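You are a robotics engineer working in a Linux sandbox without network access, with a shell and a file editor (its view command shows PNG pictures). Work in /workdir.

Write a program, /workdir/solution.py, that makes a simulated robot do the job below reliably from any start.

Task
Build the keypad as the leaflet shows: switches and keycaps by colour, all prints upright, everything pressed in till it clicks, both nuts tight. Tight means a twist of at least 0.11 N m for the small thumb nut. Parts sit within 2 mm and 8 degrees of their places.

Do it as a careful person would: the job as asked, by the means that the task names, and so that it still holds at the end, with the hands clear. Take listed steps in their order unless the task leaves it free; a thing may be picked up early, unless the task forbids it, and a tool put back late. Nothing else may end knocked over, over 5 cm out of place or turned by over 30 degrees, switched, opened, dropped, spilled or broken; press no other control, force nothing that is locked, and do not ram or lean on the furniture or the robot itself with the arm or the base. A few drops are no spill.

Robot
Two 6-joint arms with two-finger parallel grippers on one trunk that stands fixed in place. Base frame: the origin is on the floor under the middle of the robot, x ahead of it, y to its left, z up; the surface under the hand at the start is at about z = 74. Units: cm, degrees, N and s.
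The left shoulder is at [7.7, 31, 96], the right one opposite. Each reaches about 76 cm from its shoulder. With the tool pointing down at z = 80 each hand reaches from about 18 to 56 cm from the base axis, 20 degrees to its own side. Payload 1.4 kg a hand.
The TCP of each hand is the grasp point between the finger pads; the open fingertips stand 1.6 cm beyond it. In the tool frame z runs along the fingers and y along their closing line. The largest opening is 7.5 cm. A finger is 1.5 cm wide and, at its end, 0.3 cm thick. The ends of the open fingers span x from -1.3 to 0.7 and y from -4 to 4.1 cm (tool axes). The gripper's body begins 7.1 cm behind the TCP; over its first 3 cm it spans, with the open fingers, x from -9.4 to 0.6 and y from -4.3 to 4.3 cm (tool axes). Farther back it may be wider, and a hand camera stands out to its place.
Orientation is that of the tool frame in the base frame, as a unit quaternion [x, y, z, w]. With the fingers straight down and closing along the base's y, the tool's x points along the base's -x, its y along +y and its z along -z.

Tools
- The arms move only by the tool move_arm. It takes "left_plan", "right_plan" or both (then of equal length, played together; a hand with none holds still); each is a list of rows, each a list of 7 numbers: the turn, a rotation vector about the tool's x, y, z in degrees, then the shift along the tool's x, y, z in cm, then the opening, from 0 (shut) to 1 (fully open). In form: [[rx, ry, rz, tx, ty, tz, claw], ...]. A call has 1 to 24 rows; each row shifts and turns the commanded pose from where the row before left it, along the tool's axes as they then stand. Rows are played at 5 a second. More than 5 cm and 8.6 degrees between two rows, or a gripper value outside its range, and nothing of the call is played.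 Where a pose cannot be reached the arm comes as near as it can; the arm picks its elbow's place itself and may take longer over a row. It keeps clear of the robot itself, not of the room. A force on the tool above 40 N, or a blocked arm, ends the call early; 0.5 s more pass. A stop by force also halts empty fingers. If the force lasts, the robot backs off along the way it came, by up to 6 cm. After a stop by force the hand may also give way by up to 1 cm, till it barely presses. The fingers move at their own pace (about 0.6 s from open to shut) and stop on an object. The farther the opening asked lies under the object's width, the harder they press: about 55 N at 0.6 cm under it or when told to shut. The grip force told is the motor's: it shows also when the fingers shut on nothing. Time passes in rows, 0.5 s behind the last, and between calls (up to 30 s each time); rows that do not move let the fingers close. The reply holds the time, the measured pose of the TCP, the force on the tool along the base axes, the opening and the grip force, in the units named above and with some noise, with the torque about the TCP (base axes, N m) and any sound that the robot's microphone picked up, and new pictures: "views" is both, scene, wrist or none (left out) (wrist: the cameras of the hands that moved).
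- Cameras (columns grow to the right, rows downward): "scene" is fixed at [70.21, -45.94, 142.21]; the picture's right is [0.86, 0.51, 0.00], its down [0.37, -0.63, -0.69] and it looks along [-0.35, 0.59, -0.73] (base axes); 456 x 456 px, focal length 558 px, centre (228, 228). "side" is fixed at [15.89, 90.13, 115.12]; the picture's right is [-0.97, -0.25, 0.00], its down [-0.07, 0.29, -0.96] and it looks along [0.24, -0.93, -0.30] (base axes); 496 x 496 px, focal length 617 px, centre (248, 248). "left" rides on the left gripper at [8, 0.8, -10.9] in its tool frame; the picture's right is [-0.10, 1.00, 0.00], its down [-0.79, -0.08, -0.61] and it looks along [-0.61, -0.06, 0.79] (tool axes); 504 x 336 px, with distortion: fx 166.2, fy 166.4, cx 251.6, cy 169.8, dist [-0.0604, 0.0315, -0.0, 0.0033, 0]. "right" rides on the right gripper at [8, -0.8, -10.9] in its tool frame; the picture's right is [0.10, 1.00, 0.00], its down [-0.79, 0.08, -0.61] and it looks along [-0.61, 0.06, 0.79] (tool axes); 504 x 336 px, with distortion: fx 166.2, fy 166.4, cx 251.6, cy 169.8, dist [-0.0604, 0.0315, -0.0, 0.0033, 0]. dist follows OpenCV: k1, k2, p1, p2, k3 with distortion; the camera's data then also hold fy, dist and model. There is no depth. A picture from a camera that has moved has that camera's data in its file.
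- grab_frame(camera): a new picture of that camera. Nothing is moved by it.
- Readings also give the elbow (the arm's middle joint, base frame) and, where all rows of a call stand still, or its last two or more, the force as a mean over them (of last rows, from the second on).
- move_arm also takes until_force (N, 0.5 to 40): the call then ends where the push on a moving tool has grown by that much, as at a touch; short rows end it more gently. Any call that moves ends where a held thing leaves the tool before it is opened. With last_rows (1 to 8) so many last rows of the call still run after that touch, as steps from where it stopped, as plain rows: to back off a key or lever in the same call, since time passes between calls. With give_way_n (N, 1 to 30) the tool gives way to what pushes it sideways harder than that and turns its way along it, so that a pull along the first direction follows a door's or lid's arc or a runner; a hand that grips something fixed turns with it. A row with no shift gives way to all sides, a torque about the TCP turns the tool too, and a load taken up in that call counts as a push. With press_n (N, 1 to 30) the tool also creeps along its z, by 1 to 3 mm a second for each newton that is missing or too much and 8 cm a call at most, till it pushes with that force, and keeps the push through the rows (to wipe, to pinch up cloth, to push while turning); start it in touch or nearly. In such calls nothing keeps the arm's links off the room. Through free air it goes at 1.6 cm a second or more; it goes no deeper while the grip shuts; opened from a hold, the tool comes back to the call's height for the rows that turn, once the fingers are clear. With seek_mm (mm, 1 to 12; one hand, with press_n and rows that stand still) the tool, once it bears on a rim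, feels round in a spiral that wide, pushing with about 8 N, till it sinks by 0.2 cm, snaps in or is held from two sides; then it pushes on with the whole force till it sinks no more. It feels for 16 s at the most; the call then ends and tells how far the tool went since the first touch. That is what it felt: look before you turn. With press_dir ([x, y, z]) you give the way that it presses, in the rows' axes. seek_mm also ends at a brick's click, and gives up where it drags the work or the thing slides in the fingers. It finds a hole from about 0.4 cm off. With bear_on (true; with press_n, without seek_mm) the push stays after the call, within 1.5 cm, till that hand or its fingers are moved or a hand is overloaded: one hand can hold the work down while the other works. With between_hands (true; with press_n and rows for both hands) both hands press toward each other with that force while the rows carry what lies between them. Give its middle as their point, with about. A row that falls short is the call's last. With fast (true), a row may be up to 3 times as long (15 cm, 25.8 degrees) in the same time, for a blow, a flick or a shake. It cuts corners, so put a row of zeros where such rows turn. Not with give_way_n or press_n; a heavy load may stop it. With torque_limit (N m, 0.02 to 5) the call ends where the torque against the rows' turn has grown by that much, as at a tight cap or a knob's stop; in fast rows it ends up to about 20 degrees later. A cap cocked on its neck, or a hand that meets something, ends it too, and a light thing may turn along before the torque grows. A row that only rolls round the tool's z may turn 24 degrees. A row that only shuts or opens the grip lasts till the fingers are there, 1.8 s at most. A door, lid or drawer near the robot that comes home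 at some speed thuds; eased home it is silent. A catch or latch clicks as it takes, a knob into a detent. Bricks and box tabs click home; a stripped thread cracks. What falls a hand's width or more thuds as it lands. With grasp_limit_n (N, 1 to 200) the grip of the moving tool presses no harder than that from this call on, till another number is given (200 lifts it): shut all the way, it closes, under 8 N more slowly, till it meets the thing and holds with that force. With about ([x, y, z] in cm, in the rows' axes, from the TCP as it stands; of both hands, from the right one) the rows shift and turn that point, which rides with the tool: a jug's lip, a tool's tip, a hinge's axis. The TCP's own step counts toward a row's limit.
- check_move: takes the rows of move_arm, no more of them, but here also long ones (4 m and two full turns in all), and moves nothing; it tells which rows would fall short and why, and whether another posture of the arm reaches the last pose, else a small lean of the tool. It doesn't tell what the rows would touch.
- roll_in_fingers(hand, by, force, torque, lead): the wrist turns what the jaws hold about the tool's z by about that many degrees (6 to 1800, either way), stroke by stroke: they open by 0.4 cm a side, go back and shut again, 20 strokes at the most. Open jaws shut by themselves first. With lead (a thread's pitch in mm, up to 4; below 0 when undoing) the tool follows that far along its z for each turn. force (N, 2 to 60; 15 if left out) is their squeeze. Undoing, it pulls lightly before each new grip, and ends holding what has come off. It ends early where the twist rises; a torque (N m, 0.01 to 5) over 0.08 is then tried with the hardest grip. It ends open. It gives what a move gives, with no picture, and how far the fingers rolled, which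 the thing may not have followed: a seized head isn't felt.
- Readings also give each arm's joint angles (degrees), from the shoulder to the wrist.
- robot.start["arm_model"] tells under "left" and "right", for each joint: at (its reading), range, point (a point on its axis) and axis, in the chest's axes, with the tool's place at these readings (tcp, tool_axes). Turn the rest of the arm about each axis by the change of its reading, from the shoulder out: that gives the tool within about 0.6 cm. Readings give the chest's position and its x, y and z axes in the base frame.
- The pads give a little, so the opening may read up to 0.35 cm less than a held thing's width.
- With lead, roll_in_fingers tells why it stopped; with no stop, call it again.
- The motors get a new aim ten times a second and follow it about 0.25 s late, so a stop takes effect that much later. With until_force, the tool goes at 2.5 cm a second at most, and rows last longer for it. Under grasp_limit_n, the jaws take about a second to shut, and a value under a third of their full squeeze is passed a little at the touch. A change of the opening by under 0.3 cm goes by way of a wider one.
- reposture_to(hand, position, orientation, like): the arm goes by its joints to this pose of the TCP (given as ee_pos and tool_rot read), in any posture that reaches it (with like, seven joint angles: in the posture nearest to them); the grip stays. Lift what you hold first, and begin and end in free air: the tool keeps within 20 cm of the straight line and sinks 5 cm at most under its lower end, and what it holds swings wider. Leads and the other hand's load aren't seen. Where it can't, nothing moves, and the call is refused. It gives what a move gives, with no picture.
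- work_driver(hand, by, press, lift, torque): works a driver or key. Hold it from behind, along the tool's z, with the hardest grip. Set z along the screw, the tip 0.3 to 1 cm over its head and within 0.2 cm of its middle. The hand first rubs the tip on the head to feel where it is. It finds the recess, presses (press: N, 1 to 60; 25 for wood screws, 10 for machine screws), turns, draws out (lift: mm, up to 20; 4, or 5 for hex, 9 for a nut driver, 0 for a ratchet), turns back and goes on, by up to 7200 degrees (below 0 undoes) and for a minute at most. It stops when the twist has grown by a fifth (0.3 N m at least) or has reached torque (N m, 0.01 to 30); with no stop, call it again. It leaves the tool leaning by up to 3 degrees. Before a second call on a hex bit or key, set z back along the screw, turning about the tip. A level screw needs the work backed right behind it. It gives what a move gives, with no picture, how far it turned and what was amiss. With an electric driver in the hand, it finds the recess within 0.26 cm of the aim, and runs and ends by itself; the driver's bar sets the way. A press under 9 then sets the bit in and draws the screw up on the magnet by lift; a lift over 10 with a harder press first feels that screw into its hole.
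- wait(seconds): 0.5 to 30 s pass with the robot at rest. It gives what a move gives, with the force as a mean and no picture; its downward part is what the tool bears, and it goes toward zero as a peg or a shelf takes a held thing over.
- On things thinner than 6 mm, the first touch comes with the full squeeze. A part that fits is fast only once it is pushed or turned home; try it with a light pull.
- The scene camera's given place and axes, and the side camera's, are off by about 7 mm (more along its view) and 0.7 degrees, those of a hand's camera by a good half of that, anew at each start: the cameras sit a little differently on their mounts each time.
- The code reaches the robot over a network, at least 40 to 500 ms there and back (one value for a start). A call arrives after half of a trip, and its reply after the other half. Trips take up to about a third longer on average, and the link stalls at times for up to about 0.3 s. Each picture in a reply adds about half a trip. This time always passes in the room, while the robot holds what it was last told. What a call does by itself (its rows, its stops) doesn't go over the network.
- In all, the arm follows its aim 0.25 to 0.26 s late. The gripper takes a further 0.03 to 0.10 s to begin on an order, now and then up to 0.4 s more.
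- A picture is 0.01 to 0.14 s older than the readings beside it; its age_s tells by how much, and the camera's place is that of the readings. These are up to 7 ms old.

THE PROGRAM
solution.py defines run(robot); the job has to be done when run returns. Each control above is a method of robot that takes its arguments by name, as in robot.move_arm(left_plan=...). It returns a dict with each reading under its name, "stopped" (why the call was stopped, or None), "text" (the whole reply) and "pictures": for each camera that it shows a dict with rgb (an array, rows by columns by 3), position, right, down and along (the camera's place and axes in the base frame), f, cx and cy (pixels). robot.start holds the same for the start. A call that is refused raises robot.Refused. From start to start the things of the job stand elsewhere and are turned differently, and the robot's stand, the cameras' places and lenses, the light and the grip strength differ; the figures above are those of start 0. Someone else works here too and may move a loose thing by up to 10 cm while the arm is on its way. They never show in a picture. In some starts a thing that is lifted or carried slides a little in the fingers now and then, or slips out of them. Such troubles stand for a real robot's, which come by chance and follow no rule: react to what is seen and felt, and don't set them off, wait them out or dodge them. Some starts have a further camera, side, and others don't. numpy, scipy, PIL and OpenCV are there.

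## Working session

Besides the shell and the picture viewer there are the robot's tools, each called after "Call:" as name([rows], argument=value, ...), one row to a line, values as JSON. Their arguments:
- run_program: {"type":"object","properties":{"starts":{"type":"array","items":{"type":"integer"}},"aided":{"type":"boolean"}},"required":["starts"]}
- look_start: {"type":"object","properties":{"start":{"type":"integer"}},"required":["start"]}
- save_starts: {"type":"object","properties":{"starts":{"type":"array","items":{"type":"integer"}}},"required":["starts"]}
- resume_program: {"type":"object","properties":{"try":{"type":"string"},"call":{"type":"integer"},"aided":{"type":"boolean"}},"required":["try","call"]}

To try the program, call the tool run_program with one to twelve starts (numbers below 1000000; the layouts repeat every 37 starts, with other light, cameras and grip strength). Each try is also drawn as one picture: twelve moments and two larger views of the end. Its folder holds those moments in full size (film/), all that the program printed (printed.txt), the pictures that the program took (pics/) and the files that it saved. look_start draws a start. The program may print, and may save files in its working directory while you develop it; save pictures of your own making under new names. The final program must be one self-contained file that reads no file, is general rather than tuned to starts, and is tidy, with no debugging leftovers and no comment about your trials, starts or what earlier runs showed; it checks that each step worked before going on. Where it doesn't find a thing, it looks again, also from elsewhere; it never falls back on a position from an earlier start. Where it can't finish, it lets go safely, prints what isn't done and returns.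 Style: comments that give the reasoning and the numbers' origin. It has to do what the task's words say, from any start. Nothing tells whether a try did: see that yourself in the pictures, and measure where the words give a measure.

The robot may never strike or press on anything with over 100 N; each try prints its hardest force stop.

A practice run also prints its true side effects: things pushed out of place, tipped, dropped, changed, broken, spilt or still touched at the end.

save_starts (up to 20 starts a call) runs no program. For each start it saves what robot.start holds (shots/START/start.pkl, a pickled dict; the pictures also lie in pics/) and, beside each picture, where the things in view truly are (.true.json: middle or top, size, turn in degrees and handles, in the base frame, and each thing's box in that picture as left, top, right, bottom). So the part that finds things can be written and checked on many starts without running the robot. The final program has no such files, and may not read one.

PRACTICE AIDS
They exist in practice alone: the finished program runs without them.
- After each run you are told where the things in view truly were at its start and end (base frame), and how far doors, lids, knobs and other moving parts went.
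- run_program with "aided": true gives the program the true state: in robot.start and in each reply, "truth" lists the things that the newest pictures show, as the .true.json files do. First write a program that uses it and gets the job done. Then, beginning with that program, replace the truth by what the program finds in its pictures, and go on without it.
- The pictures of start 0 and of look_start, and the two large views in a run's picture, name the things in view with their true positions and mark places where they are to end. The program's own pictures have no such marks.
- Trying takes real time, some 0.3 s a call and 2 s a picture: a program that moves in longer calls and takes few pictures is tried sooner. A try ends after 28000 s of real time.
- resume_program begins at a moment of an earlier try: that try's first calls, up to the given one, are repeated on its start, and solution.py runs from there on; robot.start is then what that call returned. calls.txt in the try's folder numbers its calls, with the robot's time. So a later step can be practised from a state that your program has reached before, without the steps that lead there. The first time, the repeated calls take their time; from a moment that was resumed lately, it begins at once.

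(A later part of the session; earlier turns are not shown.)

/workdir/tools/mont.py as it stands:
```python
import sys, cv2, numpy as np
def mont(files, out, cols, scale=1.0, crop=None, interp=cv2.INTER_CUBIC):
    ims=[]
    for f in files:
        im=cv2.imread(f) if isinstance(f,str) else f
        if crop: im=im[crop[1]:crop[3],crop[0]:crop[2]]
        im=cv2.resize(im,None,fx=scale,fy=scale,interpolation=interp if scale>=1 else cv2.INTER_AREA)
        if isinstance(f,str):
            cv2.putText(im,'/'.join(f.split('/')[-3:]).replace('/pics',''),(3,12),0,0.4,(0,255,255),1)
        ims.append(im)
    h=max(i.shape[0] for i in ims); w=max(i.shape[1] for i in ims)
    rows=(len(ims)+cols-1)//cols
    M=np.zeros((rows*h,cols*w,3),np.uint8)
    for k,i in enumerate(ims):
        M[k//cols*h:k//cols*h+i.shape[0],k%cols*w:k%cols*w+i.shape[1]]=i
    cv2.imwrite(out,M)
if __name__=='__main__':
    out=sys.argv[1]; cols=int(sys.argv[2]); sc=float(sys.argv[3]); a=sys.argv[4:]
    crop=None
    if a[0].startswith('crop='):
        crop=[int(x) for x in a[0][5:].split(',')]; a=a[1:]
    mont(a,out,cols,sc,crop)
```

```bash
cd /workdir; cat src/b_shapes.py src/c_parts.py; cat tools/gap2.py; cat tools/smoke.py; cat tools/replay.py
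```

```text
# ---------------------------------------------------------------- shapes

EDGE_STEP = 0.2         # cm between edge samples: two to three pixels in a near picture


def rectangle(x, y, z, w, h):
    return np.array([[x + i * w / 2, y + j * h / 2, z] for i, j in ((-1, -1), (1, -1), (1, 1), (-1, 1))])


def circle(x, y, z, r, n=20):
    a = np.arange(n) * 2 * np.pi / n
    return np.c_[x + r * np.cos(a), y + r * np.sin(a), np.full(n, z)]


def edge_samples(a, b, normal1, normal2, outline_only):
    """Rows of (point, direction, the two faces' normals, flag) along one edge.
    Long edges keep clear of their corners, which blur rounds off."""
    length = norm(b - a)
    n = max(1, int(length / (EDGE_STEP * (2 if length > 5 else 1))) - 1)
    places = np.linspace(EDGE_STEP, length - EDGE_STEP, n) / length if n > 1 else [0.5]
    return [np.r_[a + s * (b - a), (b - a) / length, normal1, normal2, outline_only] for s in places]


def solid(*rings, edges='outline'):
    """A convex body through level rings of corners, from the bottom up. edges: 'outline'
    (its silhouette shows), 'top' (the top's rim shows too) or 'none' (it only hides things)."""
    n = len(rings[0])
    sides = [unit(np.cross(np.roll(lo, -1, 0) - lo, hi - lo)) for lo, hi in zip(rings, rings[1:])]
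    faces = [np.tile(-UP, (n, 1)), *sides, np.tile(UP, (n, 1))]
    normals = np.vstack([-UP, UP, *sides])
    offsets = np.sum(normals * np.vstack([rings[0][0], rings[-1][0], *rings[:-1]]), 1)
    samples = []
    for k, ring in enumerate(rings if edges != 'none' else ()):
        last = k == len(rings) - 1
        for i in range(n):
            samples += edge_samples(ring[i], ring[(i + 1) % n], faces[k][i], faces[k + 1][i],
                                    not (last and edges == 'top'))
            if not last and norm(rings[k + 1][i] - ring[i]) > 2 * EDGE_STEP:
                samples += edge_samples(ring[i], rings[k + 1][i], sides[k][i - 1], sides[k][i], True)
    return Shape(samples, [(normals, offsets, np.vstack(rings))])


def mark(ring):
    """The border of a hole or a print on a level face."""
    return Shape([s for a, b in zip(ring, np.roll(ring, -1, 0)) for s in edge_samples(a, b, UP, UP, False)], [])


class Shape:
    """What a thing shows in a picture: samples along its edges, and convex bodies that hide them."""

    def __init__(self, samples, bodies):
        self.samples, self.bodies = np.array(samples, float).reshape(-1, 13), bodies

    def __add__(self, other):
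        return Shape(np.vstack([self.samples, other.samples]), self.bodies + other.bodies)

    def at(self, pose):
        s = self.samples
        moved = np.c_[pose(s[:, :3]), (s[:, 3:12].reshape(-1, 3) @ pose.R.T).reshape(-1, 9), s[:, 12]]
        return Shape(moved, [(n @ pose.R.T, d + n @ pose.R.T @ pose.p, pose(c)) for n, d, c in self.bodies])

    def hiding(self):
        return Shape([], self.bodies)

    def corners(self):
        return np.vstack([c for _, _, c in self.bodies])

    def hides(self, points, eye, skin=0.02):
        """Which lines from the points to the eye pass through a body (shrunk by skin)?"""
        hidden = np.zeros(len(points), bool)
        for normals, offsets, _ in self.bodies:
            room = offsets - skin - points @ normals.T
            pace = (eye - points) @ normals.T
            at = room / np.where(abs(pace) < 1e-9, 1e-9, pace)
            hidden |= np.where(pace < 0, at, 0).max(1, initial=0) < np.where(pace >= 0, at, 1).min(1, initial=1)
        return hidden

    def seen_from(self, eye):
        s = self.samples
        to_eye = eye - s[:, :3]
        front1, front2 = np.sum(to_eye * s[:, 6:9], 1) > 0, np.sum(to_eye * s[:, 9:12], 1) > 0
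        s = s[(front1 != front2) | (front1 & (s[:, 12] == 0))]
        return s[~self.hides(s[:, :3], eye)]


NOTHING = Shape([], [])


# ---------------------------------------------------------------- the keypad and its parts
# Sizes in cm, measured in close pictures. A part's frame is in the middle of its foot, with x along
# the row of keys (blue to white) and y toward the knobs, as it sits in the finished keypad.

LENGTH, WIDTH = 16.8, 5.6
KEY_COLOURS = ('blue', 'green', 'yellow', 'orange', 'red', 'white')     # left to right in the leaflet
KEYS = [(1.905 * (i - 2.5), -1.5) for i in range(6)]
STUDS = [(-7.4, -1.5), (7.4, -1.5)]
SHAFTS = [(-6.0, 1.5), (6.0, 1.5)]
WINDOWS = {'display': (-2.2, 1.5), 'controller': (2.3, 1.5)}


def joined(shapes):
    return sum(shapes, NOTHING)


def box(x, y, low, high, w, h, edges='outline'):
    return solid(rectangle(x, y, low, w, h), rectangle(x, y, high, w, h), edges=edges)


def post(x, y, low, high, r, n=20, edges='outline'):
    return solid(circle(x, y, low, r, n), circle(x, y, high, r, n), edges=edges)


def square(z, side):
    return rectangle(0, 0, z, side, side)


SHAPES = {
    'base': joined([box(0, 0, 0.17, 1.65, 17.72, 5.57),
                    *[box(x, 0, 1.65, 2.2, 0.34, 5.57) for x in (-8.72, 8.72)],
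                    *[post(x, y, 1.85, 3.2, 0.18, 12) for x, y in STUDS]]),
    'board': joined([box(0, 0, 0, 0.14, LENGTH, WIDTH),
                     *[mark(circle(x, y, 0.14, 0.215, 8)) for x, y in STUDS + KEYS],
                     *[box(x, y, 0.14, 0.68, 1.2, 1.2, 'top') + post(x, y, 0.68, 2.1, 0.3, 8, 'none') for x, y in SHAFTS]]),
    'plate': joined([box(0, 0, 0, 0.4, LENGTH, WIDTH, 'none'), mark(rectangle(0, 0, 0.4, LENGTH, WIDTH)),
                     *[mark(rectangle(x, y, 0.4, 1.4, 1.4)) for x, y in KEYS],
                     *[mark(rectangle(x, y, 0.4, 1.28, 1.28)) for x, y in SHAFTS],
                     *[mark(circle(x, y, 0.4, 0.21, 8)) for x, y in STUDS],
                     mark(rectangle(*WINDOWS['display'], 0.4, 3.0, 1.0)),
                     mark(rectangle(*WINDOWS['controller'], 0.4, 3.06, 1.79))]),
    'nut': post(0, 0, 0.1, 1.02, 0.79) + mark(circle(0, 0, 1.08, 0.22, 8)),
    'display': box(0, 0, 0, 0.6, 2.91, 0.87) + box(0, 0, 0.6, 1.22, 3.92, 1.83),
    'controller': box(0, 0, 0, 1.13, 3.0, 1.7) + box(0, 0, 1.13, 1.23, 3.35, 1.72)
    + box(1.33, 0, 1.23, 1.47, 0.66, 0.83, 'top'),
    'switch': joined([solid(square(0, 1.25), square(0.45, 1.38)), solid(square(0.45, 1.54), square(1.12, 1.33), edges='top'),
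                      mark(square(1.12, 0.69)), box(0, 0, 1.12, 1.5, 0.4, 0.4, 'none')]),
    'cap': solid(square(0, 1.79), square(0.9, 1.55), square(1.07, 1.44)),
    'knob': post(0, 0, 0, 1.33, 0.965) + mark(circle(0, 0, 1.48, 0.79)),
}
LONG_PARTS = ('base', 'board', 'plate')

# Colours as multiples of the table's.
PAINT = {'blue': (0.45, 0.61, 0.95), 'green': (0.52, 0.84, 0.53), 'yellow': (1.36, 1.09, 0.42),
         'orange': (1.29, 0.73, 0.41), 'red': (1.12, 0.47, 0.44), 'white': (1.44, 1.33, 1.25),
         'brass': (1.07, 0.83, 0.42), 'black': (0.26, 0.24, 0.25), 'navy': (0.33, 0.33, 0.38),
         'purple': (0.61, 0.39, 0.66), 'steel': (1.05, 0.98, 0.95)}


def mirrored(*half):
    """An outline that is symmetric about the x axis, from its upper half."""
    return np.array([*half, *[(x, -y) for x, y in half[::-1]]])


FORWARD = mirrored((-0.42, 0.31), (0.0, 0.02), (0.0, 0.31), (0.46, 0.0))
PRINTS = {'blue': (-FORWARD, 'white'),
          'green': (mirrored((-0.28, 0.39), (0.38, 0.0)), 'white'),
          'yellow': (FORWARD, 'black'),
          'orange': (mirrored((-0.35, 0.27), (0.02, 0.27), (0.02, 0.4), (0.45, 0.0))[:, ::-1], 'black'),
          'red': (mirrored((-0.38, 0.17), (-0.05, 0.17), (0.36, 0.44)), 'white'),
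          'white': (mirrored((-0.42, 0.13), (0.0, 0.13), (0.0, 0.35), (0.42, 0.0))[:, ::-1], 'black')}


def face(kind, colour):
    """A small part's top: its height, the half sizes of its inner part, and the patches on it."""
    if kind == 'cap':
        return 1.06, (0.56, 0.56), [PRINTS[colour]]
    if kind == 'switch':
        return 1.12, (0.56, 0.56), [(square(0, 0.69), 'black'), (square(0, 0.36), colour)]
    if kind == 'nut':
        return 1.07, (0.48, 0.48), [(circle(0, 0, 0, 0.22), 'black')]
    if kind == 'knob':
        return 1.47, (0.72, 0.72), [(circle(0, 0, 0, 1.1), 'steel'), (circle(0, 0, 0, 0.79), 'black')]
    if kind == 'display':
        return 1.22, (1.6, 0.68), [(rectangle(0, -0.47, 0, 3.0, 0.2), 'steel')]
    return 1.3, (1.56, 0.6), [(rectangle(0.2, 0, 0, 0.7, 0.7), 'black'), (rectangle(1.33, 0, 0, 0.66, 0.83), 'white')]


SMALL_PARTS = [('nut', 'brass'), ('nut', 'brass'), ('display', 'navy'), ('controller', 'purple'),
               *[(kind, colour) for kind in ('switch', 'cap') for colour in KEY_COLOURS],
               ('knob', 'black'), ('knob', 'black')]
from replay import *
def terrain_at(D,arms,n):
    te=Terrain()
    for k,S in enumerate(D['shots']):
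        if S['n']<=n:
            a,sh=restore(S,arms); T=things_of(D['shots'][max(k,13)]); 
            for t in T: t.sure=True
            te.carve(sh,T)
    return te
if __name__=='__main__':
  D,arms=load('035_start1033'); S=[s for s in D['shots'] if s['n']==877][0]; te=terrain_at(D,arms,873); B=bench_of(D,arms,S); B.terrain=te
  cap=[t for t in B.world.things if t.name=='orange cap'][0]; P=Planner(B,cap); arm=arms['right']; out=[]
  for h in range(0,360,15):
    for lean in LEANS+(-39,):
        g=Grasp(arm,SPECS['cap'].handle,h,lean); tool=g.at(cap.pose); r=[]
        for op in (3.2,2.6):
            pts=tool(hand_points(op)); pts=pts[pts[:,2]>TABLE+0.05]; b,l=te.depths(pts); r+=[round(l.max(),1),round(b.max(),1),round(np.mean(b>0),2)]
        q=arm.solve(tool.raised(HOVER))[1]
        if q is not None: out.append((r[1],h,lean,*r,round(P.strain(g,cap.pose),1),round(q[5])))
  for o in sorted(out)[:10]: print([float(x) for x in o[1:]])
  print()
  for o in sorted(o for o in out if o[1]%90==0)[:8]+[o for o in out if o[1]==180 and o[2] in(0,8)]: print([float(x) for x in o[1:]])
"""Runs the job's logic on a stand-in robot with random outcomes, only to catch Python errors."""
import sys,os,random,types,pickle
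os.makedirs('/tmp/smoke_start1',exist_ok=True); os.chdir('/tmp/smoke_start1'); open('log.txt','w')
exec(open('/workdir/solution.py').read())
seed=int(sys.argv[1]); random.seed(seed); R=random.random
D=pickle.load(open('/workdir/runs/026_start74/dev.pkl','rb')); st=pickle.load(open('/workdir/shots/0/start.pkl','rb')); st.update(D['model'])
class Robot:
    class Refused(Exception): pass
    def __init__(s):
        s.start=st; s.state=dict(st); s.aim={n:Pose(st[n+'_ee_pos'],Rotation.from_quat(st[n+'_tool_rot']).as_matrix()) for n in('left','right')}; s.job=None
    def move_arm(s,views=None,**kw):
        n='left' if 'left_plan' in kw else 'right'; rows=kw[n+'_plan']; assert 0<len(rows)<=24; f=3 if kw.get('fast') else 1
        for r in rows:
            assert norm(r[:3])<=8.6*f and norm(r[3:6])<=5*f and 0<=r[6]<=1,r
            s.aim[n]=s.aim[n]*Pose(r[3:6],turn(np.radians(r[:3])))
        fr=sys._getframe(); names=[]
        while fr: names.append(fr.f_code.co_name); (fr.f_code.co_name=='close_on') and setattr(s,'w',fr.f_locals['grasp'].width-0.1); fr=fr.f_back
        j=s.job; w=rows[-1][6]*7.5
        if w==0: w=s.w if ('close_on' in names or j.hold) else (1.45 if R()<0.9 else 0) if ('run_down' in names or 'slacken' in names) else 0
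        text=''
        if ('press_in' in names or 'poke' in names and 'press' in names) and (j.hold.thing.kind not in('board','plate','nut') if j.hold else True) and R()<0.35 and (j.loose>0 or 'mend' not in names): text='heard: snap'
        if ('let_go' in names or 'poke' in names) and 'rise' in names and j.seated and R()<0.03: text='heard: pop'
        stop='the torque grew' if kw.get('torque_limit') and R()<0.7 else None
        P=s.aim[n]; a=[a for a in j.arms if a.name==n][0]; q=list(s.state[n+'_joint angles']); jj=a.chain.inverse(P,a.joints)[0]
        for k,i in enumerate(Chain.JOINTS): q[i]=jj[k]
        if 'tap' in names: P=P.raised(1.0+(-0.3 if R()<0.3 else 0.05)); P=Pose([*P.p[:2],s.tz+(-0.35 if R()<0.3 else -0.05)],P.R) if hasattr(s,'tz') else P
        s.state.update({n+'_ee_pos':P.p,n+'_tool_rot':Rotation.from_matrix(P.R).as_quat(),n+'_joint angles':q,n+'_grip_width':w,'text':text,'stopped':stop}); return dict(s.state)
    def check_move(s,**kw): return {**s.state,'text':''}
    def reposture_to(s,hand,position,orientation,like):
        s.aim[hand]=Pose(position,Rotation.from_quat(orientation).as_matrix()); return {**s.state,'text':''}
rob=Robot(); rob.state['time_s']=0
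_t=Tapper.__init__
def ti(s,hold,goal,f): rob.tz=goal.p[2]; _t(s,hold,goal,f)
Tapper.__init__=ti
def survey(j):
    rob.job=j; j.world=types.SimpleNamespace(things=[],add=lambda t:j.world.things.append(t),drop=lambda t:t in j.world.things and j.world.things.remove(t))
    te=j.terrain; te.bound=te.likely=te.roof=te.bound*0+TABLE; te.edge=15
    for k,c,p,Rm,v,_ in D['shots'][13]['things']:
        t=j.pad if k=='base' else Thing(k,Pose(),c); t.pose=Pose(p,Rm); t.sure=True; j.world.things.append(t)
Job.survey=survey
shot=types.SimpleNamespace(long={},slip=np.zeros(6))
Job.look=lambda j,arm,thing=None,load=None:(shot,R()<0.97)
def confirm(j,t,s,shown): t.sure=True; return True
Job.confirm=confirm
def search(j,place,turn=0):
    if R()<0.6: return [shot]
    for k,c in j.missing(): t=Thing(k,standing(33+10*R(),20),c); t.sure=True; j.world.things.append(t)
Job.search=search
Job.spot_stray=lambda j,k,c,s: Stray(k,c,Pose([35,15,74.8],about_z(360*R())@about_x(random.choice([90,100,140,180])))) if R()<0.6 else None
Hold.fit=lambda h,s,sl=0:types.SimpleNamespace(pose=h.pose,share=0.9 if R()<0.97 else 0)
Job.check_level=lambda j,p:None
dump=lambda j:None
run(rob)
from lib import *
import types
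def load(run):
    D=pickle.load(open(f'/workdir/runs/{run}/dev.pkl','rb')); s=int(run.split('start')[1])
    st=pickle.load(open(f'/workdir/shots/{s%37}/start.pkl','rb')); st.update(D['model'])
    return D,{n:Arm(FakeRobot(st),n,Ear()) for n in('left','right')}
def restore(S,arms):
    a=arms[S['arm']]; a.errors=S['errors'].copy(); a.table_colour=S['table']; a.read=Pose(*S['read']); a.joints=S['joints']; a.opening=S['opening']; a.slip=S['slip']; a.aim=a.read
    pic=dict(rgb=cv2.imdecode(S['png'],1),f=S['focal'][0],fy=S['focal'][1],cx=S['centre'][0],cy=S['centre'][1],dist=S['lens'])
    sh=Shot(pic,a); sh.slip=S['slip']; sh.locate(); return a,sh
def things_of(S):
    out=[]
    for k,c,p,R,v,_ in S['things']:
        t=Thing(k,Pose(p,R),c); t.votes=v; out.append(t)
    return out
def bench_of(D,arms,S=None):
    S=S or D['shots'][-1]
    for s in D['shots']:
        if s['n']<=S['n']: arms[s['arm']].errors=s['errors'].copy()
    te=Terrain(); te.bound=D['bound']; te.edge=15
    inward=te.STEP*ndimage.distance_transform_edt(te.bound>TABLE+1.5); te.likely=np.minimum(te.bound,TABLE+2+1.6*inward)
    T=things_of(S); pad=[t for t in T if t.kind=='base'][0]
    return types.SimpleNamespace(arms=list(arms.values()),terrain=te,pad=pad,world=types.SimpleNamespace(things=T),allows=lambda *a:True)
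```

```bash
cd /workdir; cat src/fa_find.py src/fab_stray.py; cat exp/dbg.py
```

```text
# ---------------------------------------------------------------- finding the parts

CELL = 0.15                                     # cm per pixel of a top view
CORNER, CELLS = np.array([12.0, -45.0]), (440, 600)     # it covers all that either hand can reach


def fuse(shots, points, sharpness=6):
    """The colours at an array of points, as a mean that favours near and steep views, and its weight."""
    total, weights = np.zeros(points.shape, np.float32), np.full(points.shape[:2], 1e-12, np.float32)
    for shot in shots:
        seen = shot.pose.inv()(points).astype(np.float32)
        pixels = shot.pixels(seen)
        height = shot.pose.p[2] - points[..., 2]
        nearness = np.sum(seen * seen, -1) ** -0.5
        weight = shot.clear(pixels, 2.5) * (seen[..., 2] > 3) * (height * nearness) ** sharpness * (20 * nearness) ** 2
        total += sample(shot.colours, pixels) * weight[..., None]
        weights += weight
    return total / weights[..., None], weights


def top_view(shots, z):
    cells = np.moveaxis(np.indices(CELLS), 0, -1)
    colours, weights = fuse(shots, np.dstack([CORNER + CELL * cells, np.full(CELLS, z)]))
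    colours[weights < 0.003] = 1
    return colours


def best_views(shots, pose, shape, n):
    """The n pictures that show most of a thing, most finely."""
    corners = pose(shape.corners())

    def worth(shot):
        seen = shot.pose.inv()(corners)
        clear = shot.clear(shot.pixels(seen), 2) & (seen[:, 2] > 3)
        return clear.mean() ** 3 * (shot.pose.p[2] - pose.p[2]) / norm(shot.pose.p - pose.p) ** 2.5
    worths = [worth(shot) for shot in shots]
    return [shots[k] for k in np.argsort(worths)[::-1][:n] if worths[k] > 0.15 * max(worths)]


def peaks(scores, least, apart, n):
    """(score, cell) of the n highest local maxima."""
    top = (scores > least) & (scores == ndimage.maximum_filter(scores, int(apart / CELL)))
    return sorted(zip(scores[top], map(tuple, np.argwhere(top))), reverse=True)[:n]


def oblongs(view):
    """Poses of the clearest outlines of the keypad's size in a top view, each either way round.
    Edges count by the square of their complex direction, so clutter sums to nothing."""
    smooth = cv2.GaussianBlur(np.log(view.clip(0.02) + 0.15), (0, 0), 1.0)
    slopes = np.gradient(smooth, axis=0) + 1j * np.gradient(smooth, axis=1)
    edges = np.sum(slopes ** 2, 2) / (np.sum(abs(slopes) ** 2, 2) + 0.03 ** 2)
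    edges = fft.fft2(ndimage.gaussian_filter(edges, 1.3).astype(np.complex64))
    outline = mark(rectangle(0, 0, 0, LENGTH + 0.4, WIDTH)).samples
    yaws, scores = np.arange(0, 180, 3), []
    for yaw in yaws:
        template = np.zeros(CELLS, np.complex64)
        cells = np.round(outline[:, :3] @ about_z(yaw).T / CELL).astype(int)
        template[cells[:, 0], cells[:, 1]] = -(outline[:, 3:6] @ about_z(yaw).T @ [1, 1j, 0]) ** 2 / len(cells)
        scores.append(fft.ifft2(edges * np.conj(fft.fft2(template))).real)
    best = np.argmax(scores, 0)
    return [standing(*CORNER + CELL * np.array(cell), yaws[best[cell]] + flip)
            for _, cell in peaks(np.max(scores, 0), 0.15, 3.0, 10) for flip in (0, 180)]


def greenness(view, pose):
    """The part of a long part's face that is green in a top view."""
    points = pose([(x, y, 0) for x in np.arange(-7, 7.1, 0.5) for y in (-2, -1, 0, 1, 2)])
    tint = tints(sample(view, ((points[None, :, :2] - CORNER) / CELL)[..., ::-1]))[0]
    return np.mean(tint[:, 0] < -0.08)


def stud_glint(shots, pose):
    """How much brighter than the dark floor the base's two studs are in the pictures."""
    points = pose([[(x + dx, y, z) for z in (2.0, 2.4, 2.8, 3.1)] for x, y in STUDS for dx in (-0.1, 0.1, -0.8 * np.sign(x))])
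    level = np.log(fuse(shots, points, 2)[0].sum(2) + 0.1).mean(1).reshape(2, 3)
    return float(np.mean(level[:, :2].max(1) - level[:, 2]))


def find_long(shots, thing, taken):
    """The pose of the base, the board or the plate (None if it does not show).
    The top view is sharp at one height only, so the heights of a rest and of the table are tried."""
    loose = thing.spread is ANYHOW
    best = (0.5, None)
    for z in (TABLE + 1.5, TABLE + 0.5):
        view = top_view(shots, z)
        for guess in oblongs(view):
            if any(norm((guess.p - other.p)[:2]) < 3 for other in taken) \
                    or (greenness(view, guess) > 0.7) != (thing.colour == 'green'):
                continue
            guess = guess.raised((z - TABLE - 0.4) * loose)
            views = best_views(shots, guess, thing.shape, 4)
            fit = Fit(views, thing.shape, guess, [0.15, 0.15, 0.1, 1, 1, 0.7] if loose else [0.004, 0.004, 0.1, 1, 1, 0.05], 9)
            fit = Fit(views, thing.shape, fit.pose, [0.1, 0.1, 0.1, 1, 1, 0.5] if loose else [0.004, 0.004, 0.1, 1, 1, 0.05], 4.5)
            if fit.pose.tilt < 30 and -0.5 < fit.pose.p[2] - TABLE < (2.5 if loose else 0.5) and fit.count > 40:
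                score = fit.share + (0.5 * np.clip(stud_glint(views, fit.pose), -0.3, 0.3) if thing.colour == 'black' else 0)
                best = max(best, (score, fit.pose), key=lambda found: found[0])
        if best[0] > 0.65:
            break
    return best[1]


def likeness(tint, colour):
    """1 where a tint is that of a paint; toward 0 elsewhere. Gloss and shade change the
    saturation and the brightness much, the hue little."""
    wanted = tints(np.array(PAINT[colour]))
    strength, off = norm(wanted[:2]), tint - wanted
    along, across = (off[..., :2] @ about_z(np.degrees(np.arctan2(*wanted[1::-1])))[:2, :2]).T
    dark = wanted[2] < -0.7
    return np.exp(-(along.T / (0.04 + 0.06 * dark + 0.35 * strength)) ** 2 - (across.T / (0.035 + 0.06 * dark + 0.08 * strength)) ** 2
                  - (off[..., 2] / (0.22 if colour == 'white' else 0.4)) ** 2)


def ring_mean(image, inner, outer):
    reach = int(outer / CELL)
    distance = CELL * np.hypot(*np.mgrid[-reach:reach + 1, -reach:reach + 1])
    ring = ((distance >= inner) & (distance <= outer)).astype(np.float32)
    return cv2.filter2D(image.astype(np.float32), -1, ring / ring.sum())


def patches(tint, kind, colour):
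    """Places in a top view with a patch of a part's colour and size, and mostly table round it."""
    table = np.exp(-(np.hypot(tint[..., 0], tint[..., 1]) / 0.06) ** 2 - ((tint[..., 2] + 0.1) / 0.45) ** 4)
    own = likeness(tint, colour)
    size, inner, outer = (1.1, 2.2, 2.8) if kind in WINDOWS else (0.8, 1.3, 1.9)
    scores = (ring_mean(own, 0, size) - ring_mean(own, inner, outer)).clip(0) * ring_mean(table, inner, outer)
    return [(score, CORNER + CELL * np.array(cell)) for score, cell in peaks(scores, 0.06, 2.0, 6)]


def parting(shot, shape, pose):
    """How cleanly a shape's outline in a picture parts the colours within from those round it:
    1 if no colour occurs on both sides, 0 if they are the same."""
    mask = np.zeros(shot.clearance.shape, np.uint8)
    for _, _, corners in shape.bodies:
        cv2.fillConvexPoly(mask, cv2.convexHull(np.round(16 * shot.project(pose(corners))).astype(np.int32)), 1, shift=4)
    grown = [cv2.dilate(mask, np.ones((n, n))) for n in (3, 9)]
    sides = [np.flatnonzero(side & (shot.clearance > 1.5)) for side in (cv2.erode(mask, np.ones((3, 3))), grown[1] - grown[0])]
    if min(map(len, sides)) < 15:
        return 0.0
    sides = [tints(shot.rgb.reshape(-1, 3)[side[::1 + len(side) // 150]] / shot.arm.table_colour) for side in sides]
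    own, other = ([np.exp(-np.sum(((a[:, None] - b) / [0.04, 0.04, 0.15]) ** 2, 2)).mean(1) for a, b in zip(sides, order)]
                  for order in (sides, sides[::-1]))
    return float(sum(np.mean(a / (a + b)) for a, b in zip(own, other)) - 1)


FACE_STEP = 0.04        # cm per pixel of a straightened face


def drawn_face(thing, nx, ny):
    """The brightness of a part's top, as a picture that reaches so many pixels from its middle."""
    canvas = np.full((2 * ny + 1, 2 * nx + 1), np.mean(PAINT[thing.colour]), np.float32)
    for outline, paint in face(thing.kind, thing.colour)[2]:
        corners = np.round((outline[:, :2] / FACE_STEP + [nx, ny]) * 16).astype(np.int32)
        cv2.fillPoly(canvas, [corners], float(np.mean(PAINT[paint])), shift=4)
    return canvas


def face_match(shot, thing, pose):
    """How well a part's top in one picture correlates with its drawing, allowing a shift of 0.16 cm."""
    height, half, _ = face(thing.kind, thing.colour)
    nx, ny = (np.array(half) / FACE_STEP).astype(int) + 4
    x, y = np.meshgrid(FACE_STEP * np.arange(-nx, nx + 1), FACE_STEP * np.arange(-ny, ny + 1))
    pixels = shot.project(pose(np.dstack([x, y, np.full(x.shape, height)])))
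    if not shot.clear(pixels[4:-4, 4:-4], 0.5).all():
        return None
    # The lens blurs by about a pixel: stretch that as the view is stretched.
    spread = np.linalg.inv(np.stack([pixels[ny, nx + 1] - pixels[ny, nx], pixels[ny + 1, nx] - pixels[ny, nx]], 1))
    offsets = np.moveaxis(np.mgrid[-10:11, -10:11][::-1], 0, -1) @ np.linalg.inv(spread).T
    blur = np.exp(-0.5 * np.sum(offsets ** 2, -1) / 0.85 ** 2).astype(np.float32)
    canvas = cv2.filter2D(drawn_face(thing, nx, ny), -1, blur / blur.sum(), borderType=cv2.BORDER_REPLICATE)
    seen = sample(shot.rgb, pixels).mean(2)
    return float(cv2.matchTemplate(seen, canvas[4:-4, 4:-4], cv2.TM_CCOEFF_NORMED).max())


def vote(shot, thing, turns):
    """Add a picture's evidence on which way a print points: the log likelihood of each correlation,
    weighted more than by the number of pixels, as blur misleads in far pictures."""
    matches = [face_match(shot, thing, pose) for pose in turns] if len(turns) > 1 else [None]
    if None not in matches:
        ray = shot.pose.p - turns[0].p
        pixels = shot.focal[0] ** 2 * (ray @ turns[0].R[:, 2]) / norm(ray) ** 3
        thing.votes -= (pixels / 100) ** 1.5 * np.log(1 - np.clip(matches, 0, 0.97) ** 2)


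# Edge share times face match that a part of each kind reaches as a rule.
USUAL = {'nut': 0.85, 'display': 0.72, 'controller': 0.57, 'switch': 0.65, 'cap': 0.88, 'knob': 0.7}
SYMMETRY = {'cap': 90, 'switch': 90, 'display': 180, 'controller': 180, 'nut': 0, 'knob': 0}     # of the outline


def identify(shots, place):
    """(score, thing): the small part that best explains the pictures at a place. 1 is a usual score."""
    views = best_views(shots, Pose(place), SHAPES['cap'], 3)
    ring = np.array([circle(*place + 1.1 * UP, r) for r in (0.45, 0.6)])
    tint = tints(np.median(fuse(views, ring)[0].reshape(-1, 3), 0))
    fitting = {colour: likeness(tint, colour) for _, colour in SMALL_PARTS}
    best = (0.0, None)
    for kind, colour in dict.fromkeys(SMALL_PARTS):
        if fitting[colour] < 0.15 * max(fitting.values()):
            continue
        thing, period = Thing(kind, Pose(), colour), SYMMETRY[kind]
        fit = max((Fit(views, thing.shape, Pose(place, about_z(yaw)), [1e-3, 1e-3, 0.3 if period else 1e-3, 0.4, 0.4, 0.03], 4.5)
                   for yaw in range(0, period or 1, 30)), key=lambda fit: fit.count)
        thing.pose = standing(*fit.pose.p[:2], fit.pose.yaw, place[2])
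        match = max(np.mean([m for shot in views for m in [face_match(shot, thing, pose)] if m is not None] or [0])
                    for pose in thing.turns())
        score = fit.share * match / USUAL[kind] / (0.8 if colour == 'white' else 1) \
            * (fitting[colour] / max(fitting.values())) ** 0.2
        best = max(best, (score, thing), key=lambda found: found[0])
    return best


def find_small(shots, wanted, known):
    """(score, thing) for all that looks like one of the wanted (kind, colour), best first."""
    tint = tints(top_view(shots, TABLE + 1.1))
    candidates = sorted((patch for kind, colour in dict.fromkeys(wanted) for patch in patches(tint, kind, colour)),
                        key=lambda patch: -patch[0])
    taken, found = [thing.pose.p[:2] for thing in known if thing.kind in SYMMETRY], []
    covered = joined(thing.shape.at(thing.pose) for thing in known if thing.kind not in SYMMETRY)
    for _, place in candidates:
        if all(norm(place - other) > 1.2 for other in taken) \
                and not covered.hides(np.array([[*place, TABLE]]), np.array([*place, TABLE + 20]))[0]:
            taken.append(place)
            found.append(identify(shots, np.r_[place, TABLE]))
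    return sorted((f for f in found if f[1] and (f[1].kind, f[1].colour) in wanted), key=lambda f: -f[0])


# ---------------------------------------------------------------- finding a part that has fallen

def cast(shape, eye, rays):
    """Where rays from the eye first meet a shape: the distance, the body's number and the face's normal."""
    depth, body, normal = np.full(len(rays), 99.0), np.full(len(rays), -1), np.zeros(rays.shape)
    for k, (normals, offsets, _) in enumerate(shape.bodies):
        pace = rays @ normals.T
        at = (offsets - normals @ eye) / np.where(abs(pace) < 1e-9, 1e-9, pace)
        enter = np.where(pace < 0, at, 0)
        hit = enter.max(1) < np.minimum(np.where(pace > 0, at, 99).min(1), depth)
        depth[hit], body[hit], normal[hit] = enter[hit].max(1), k, normals[enter[hit].argmax(1)]
    return depth, body, normal


class Cutout:
    """The bit of a picture round a place, explained as a sum of layers that have one colour each:
    the table, the known things' bodies, and perhaps the faces and the print of a part."""

    # Two differences of colours, and the brightness, which counts less as shadows change it.
    CHANNELS = np.array([[0.7, -0.7, 0], [0.4, 0.4, -0.8], [0.12, 0.12, 0.12]]).T

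    def __init__(self, shot, middle, radius, known):
        half = int(shot.focal[0] * radius / norm(middle - shot.pose.p)) + 2
        pixels = np.round(shot.project(middle)) + np.moveaxis(np.mgrid[-half:half + 1, -half:half + 1], 0, -1)
        self.clear, self.eye, self.rays = shot.clear(pixels), shot.pose.p, shot.rays(pixels)
        self.colours = sample(shot.colours, pixels)[self.clear] @ self.CHANNELS
        self.depth, body, _ = cast(known, self.eye, self.rays)
        self.layers = body[:, None] == np.unique(body)
        self.without = self.misfit(self.layers)

    def misfit(self, layers):
        layers = ndimage.gaussian_filter(layers.reshape(*self.clear.shape, -1).astype(float), (0.8, 0.8, 0))[self.clear]
        return 1e-6 + np.sum((self.colours - layers @ np.linalg.lstsq(layers, self.colours, rcond=1e-3)[0]) ** 2)

    def gain(self, thing, pose):
        """How much of what the known things leave unexplained is explained by a part at a pose (0 to 1)."""
        eye, rays = pose.inv()(self.eye), self.rays @ pose.R
        depth, body, normal = cast(thing.shape, eye, rays)
        seen, points = depth < self.depth, eye + rays * depth[:, None]
        cells = np.clip(np.round(points[:, :2] / FACE_STEP), -50, 50).astype(int) + 50
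        printed = (normal[:, 2] > 0.99) * (drawn_face(thing, 50, 50)[cells[:, 1], cells[:, 0]] - np.mean(PAINT[thing.colour]))
        own = np.c_[body == 0, body > 0, normal, printed] * seen[:, None]
        return 1 - self.misfit(np.c_[self.layers * ~seen[:, None], own]) / self.without


def fit_stray(shots, thing, foot, known):
    """(score, pose) of a part that lies on some side or other, with its lowest point about at `foot`."""
    corners = thing.shape.corners()
    steep = [shot for shot in shots if unit(shot.pose.p - foot)[2] > 0.6 and shot.clear(shot.project(foot + 0.7 * UP), 8)]
    views = best_views(steep, Pose(foot), thing.shape, 3)
    cutouts = [Cutout(shot, foot + 0.7 * UP, 1.3 + corners[:, 0].max(), known) for shot in views]
    found = [(0.0, None)]
    for tilt, yaw in product((0, 45, 90, 135, 180), range(0, 360, 30)):
        if tilt % 180 or yaw < (SYMMETRY[thing.kind] or 1):
            R = about_z(yaw) @ about_x(tilt)
            low, high = (corners @ R.T).min(0), (corners @ R.T).max(0)
            guess = Pose(foot - [*(low + high)[:2] / 2, low[2]], R)
            fit = Fit(views, thing.shape, guess, [0.12, 0.12, 0.2, 0.4, 0.4, 0.1 if foot[2] < TABLE + 1 else 0.4], 6)
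            if fit.in_view > 0.6:
                gain = np.mean([cutout.gain(thing, fit.pose) for cutout in cutouts])
                found.append((gain * fit.share ** 0.5 - tilt / 9000, fit.pose))       # if in doubt, it is upright
    return max(found, key=lambda f: f[0])


def find_stray(shots, thing, known, terrain):
    """(score, pose) of what looks most like a part that lies anyhow on the table, the plate or the keys.
    Switches and modules are black below."""
    paints, best = [thing.colour] + ['black'] * (thing.kind in ('switch', *WINDOWS)), (0.0, None)
    for height in (0, 2.4, 3.3):
        tint = tints(top_view(shots, TABLE + height + 0.7))
        own = sum(likeness(tint, paint) for paint in paints)
        for _, cell in peaks(ring_mean(own, 0, 0.7) - ring_mean(own, 1.5, 2.1), 0.12, 2.0, 12):
            foot = np.r_[CORNER + CELL * np.array(cell), TABLE + height]
            ground = 10 - min(10, cast(known, foot + (10 - height) * UP, -UP[None])[0][0])
            if abs(ground - height) < 1 and terrain.vacant[terrain.cells(circle(*foot, 0.3))].mean() > 0.7:
                best = max(best, fit_stray(shots, thing, foot, known), key=lambda f: f[0])
    return best
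import pickle,time,os
np.set_printoptions(precision=2, suppress=True, linewidth=170)
def kind_of(name):
    for k,w in(('base','base'),('board','board'),('plate','plate'),('nut','nut'),('knob','knob'),('display','display'),('controller','controller'),('switch','key switch'),('cap','keycap')):
        if w in name: return k
def draw(shot,items,sc=2,crop=None):
    im=cv2.resize(shot.rgb[:,:,::-1].astype(np.uint8),None,fx=sc,fy=sc,interpolation=cv2.INTER_CUBIC)
    for sh,pose,*col in items:
        s=sh.seen_from(pose.inv()(shot.pose.p)); u=shot.project(pose(s[:,:3]))
        for a in u[shot.clear(u)]: cv2.circle(im,tuple(np.round((a+0.5)*sc-0.5).astype(int)),0 if sc<4 else 1,col[0] if col else(255,0,255),-1)
    return im if crop is None else im[crop[1]*sc:crop[3]*sc,crop[0]*sc:crop[2]*sc]
def truth_things(T):
    return [Thing(kind_of(t['name']),standing(*t['centre'][:2],t['yaw'],t['foot_top_z'][0]),t['name'].split()[0] if 'key' in t['name'].split()[1][:3] else None) for t in T if kind_of(t['name'])]
def say(*a):
    open('log.txt','a').write(' '.join(f'{x:.2f}' if isinstance(x,float) else str(x) for x in a)+'\n')
def ps(P): return f'[{P.p[0]:.2f} {P.p[1]:.2f} {P.p[2]:.2f} yaw {P.yaw:.1f} tilt {P.tilt:.1f}]'
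```

```bash
cd /workdir; cat tools/padfit2.py; cat tools/lib.py; grep -n "orange cap" runs/035_start1033/log.txt | head -20; grep -h "  plan " runs/035_start*/log.txt | awk '{for(i=1;i<=NF;i++) if($i=="cost") print $(i+1), $2, $3}' | sort -rn | head -20
```

```text
from padfit import *
mode=sys.argv[1]
if mode=='a':
  run='035_start1036'; D,arms=load(run)
  for k,S in enumerate(D['shots']):
    if S['n'] in(543,566,568,599,601,657,768,791,1026,1055):
        a,sh=restore(S,arms); pad=[t for t in things_of(S) if t.kind=='base'][0].pose; prev=[t for t in things_of(D['shots'][k-1]) if t.kind=='base'][0].pose
        load_=SHAPES[S['hold'][0]].hiding().at(sh.pose*a.mount.inv()*Pose(*S['hold'][2:])); P=np.array([-4.76,-1.5,3.3]); o=[]
        for full in(MODELS[0],MODELS[3]):
            for dx in(0,-0.6,0.6):
                f=Fit([sh],pad_shape(S['placed'],full),prev*Pose([dx,0,0]),[0.005,0.005,0.03,0.2,0.2,0.07],6,load_+SLAB); o.append(f'{((f.pose(P)-pad(P))@pad.R)[0]:5.2f} {f.share:.2f} {f.count:3d} |')
        print(S['n'],*o)
else:
  res=[]
  for run in sys.argv[2:]:
    D,arms=load(run); log=open(f'/workdir/runs/{run}/log.txt').read(); ns=set(int(x) for x in re.findall(r'  pad .*\[n (\d+)',log))
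    for k,S in enumerate(D['shots']):
      if S['n'] in ns and len(S['placed'])>=12 and k%2:
        a,sh=restore(S,arms); pad=[t for t in things_of(S) if t.kind=='base'][0].pose
        load_=SHAPES[S['hold'][0]].hiding().at(sh.pose*a.mount.inv()*Pose(*S['hold'][2:])) if S['hold'] else NOTHING
        P=pad.inv()((sh.pose*a.mount.inv()).p); P[2]=3.3; o=[]
        for full in(MODELS[0],MODELS[2],MODELS[3]):
            shape=pad_shape(S['placed'],full)
            for dx in(0,-0.25,0.25,-0.5,0.5):
                f=Fit([sh],shape,pad*Pose([dx,0,0]),[0.005,0.005,0.03,0.2,0.2,0.07],6,load_+SLAB); o.append((((f.pose(P)-pad(P))@pad.R)[0],f.share,f.count))
        res.append(o)
  res=np.array(res).reshape(-1,3,5,3); print(len(res))
  for m in range(3):
      best=res[np.arange(len(res)),2,res[:,2,:,2].argmax(1),0]
      print(m,'miss rate',(abs(res[:,m,:,0]-best[:,None])>0.15).mean(0),'share',np.percentile(res[:,m,0,1],[0,5,50]),'count',np.percentile(res[:,m,0,2],[0,5,50]), 'wrong share',np.percentile(res[:,m,:,1][abs(res[:,m,:,0]-best[:,None])>0.15],[5,50,95]))
import glob,pickle,sys,json,time,os
sys.path.insert(0,'/workdir/tools')
from mont import mont
for f in sorted(glob.glob('/workdir/src/*.py')): exec(compile(open(f).read(),f,'exec'))
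np.set_printoptions(precision=2, suppress=True, linewidth=170)
exec(open('/workdir/exp/dbg.py').read())
class FakeRobot:
    def __init__(s,start): s.start=start
5:  adopt orange cap [50.42 -30.69 74.00 yaw 30.7 tilt 0.0] 0.53
391:  identify orange cap -> blue cap 0.36 votes [0.87 0.79 1.06 0.78]
392:PART orange cap [49.78 -30.86 73.99 yaw 14.6 tilt 0.0] votes [0.87 0.79 1.06 0.78] [n 849 t 1314 real 2212 cpu 74 loose 0]
393:  TROUBLE no hand can bring the orange cap to its place [n 849 t 1314 real 2213 cpu 74 loose 0]
394:  identify orange cap -> blue cap 0.33 votes [0.93 0.83 1.1  0.82]
395:  NOT THERE orange cap [49.86 -30.72 73.99 yaw 11.6 tilt 0.0] {'base': (0.66, 59)}
397:  stray? orange cap 0.10 [45.43 1.24 76.78 yaw 19.5 tilt 9.9]
399:  stray? orange cap 0.09 [45.50 1.09 77.16 yaw 11.3 tilt 16.8]
401:  adopt orange cap [50.43 -30.24 74.00 yaw 19.6 tilt 0.0] 0.96
402:PART orange cap [50.43 -30.24 74.00 yaw 19.6 tilt 0.0] votes [0.08 0.07 0.09 0.07] [n 873 t 1352 real 2261 cpu 80 loose 0]
403:  plan orange cap cost 14.56 right 180 0 (0, 0, 0) direct
404:  identify orange cap -> orange cap 0.82 votes [1.49 1.39 1.74 1.3 ]
407:PART orange cap [50.42 -30.20 74.00 yaw 15.3 tilt 0.0] votes [1.49 1.39 1.74 1.3 ] [n 884 t 1368 real 2279 cpu 82 loose 0]
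408:  plan orange cap cost 14.07 right 180 8 (0, 0, 0) ('via', '[39.20 -11.40 74.00 yaw 120.0 tilt 0.0]', 'right', 0, 8, 0)
409:  identify orange cap -> orange cap 0.64 votes [2.78 2.57 3.1  2.48]
416:PART orange cap [38.98 -11.40 74.00 yaw 120.1 tilt 0.0] votes [3.1  2.48 2.78 2.57] [n 908 t 1397 real 2321 cpu 85 loose 0]
417:  plan orange cap cost 1.10 right 0 8 (0, 0, 0) direct
418:  identify orange cap -> orange cap 0.93 votes [4.74 3.73 4.19 3.84]
428:  IN orange cap right residual [ 0.18  0.05 -0.12] [-0.2   0.05  0.1 ] [n 930 t 1426 real 2368 cpu 87 loose 0]
430:   touch orange cap right 8 [-0.    0.16 -0.41] F [-0.2  0.   0.8] 
71.35 nut cost
21.49 board cost
15.54 board cost
14.56 orange cap
14.35 board cost
14.07 orange cap
13.46 board cost
12.62 board cost
12.17 board cost
11.88 board cost
10.37 board cost
9.65 plate cost
9.54 yellow switch
8.71 board cost
8.02 plate cost
7.57 board cost
7.41 plate cost
7.15 nut cost
6.64 board cost
6.34 board cost
```

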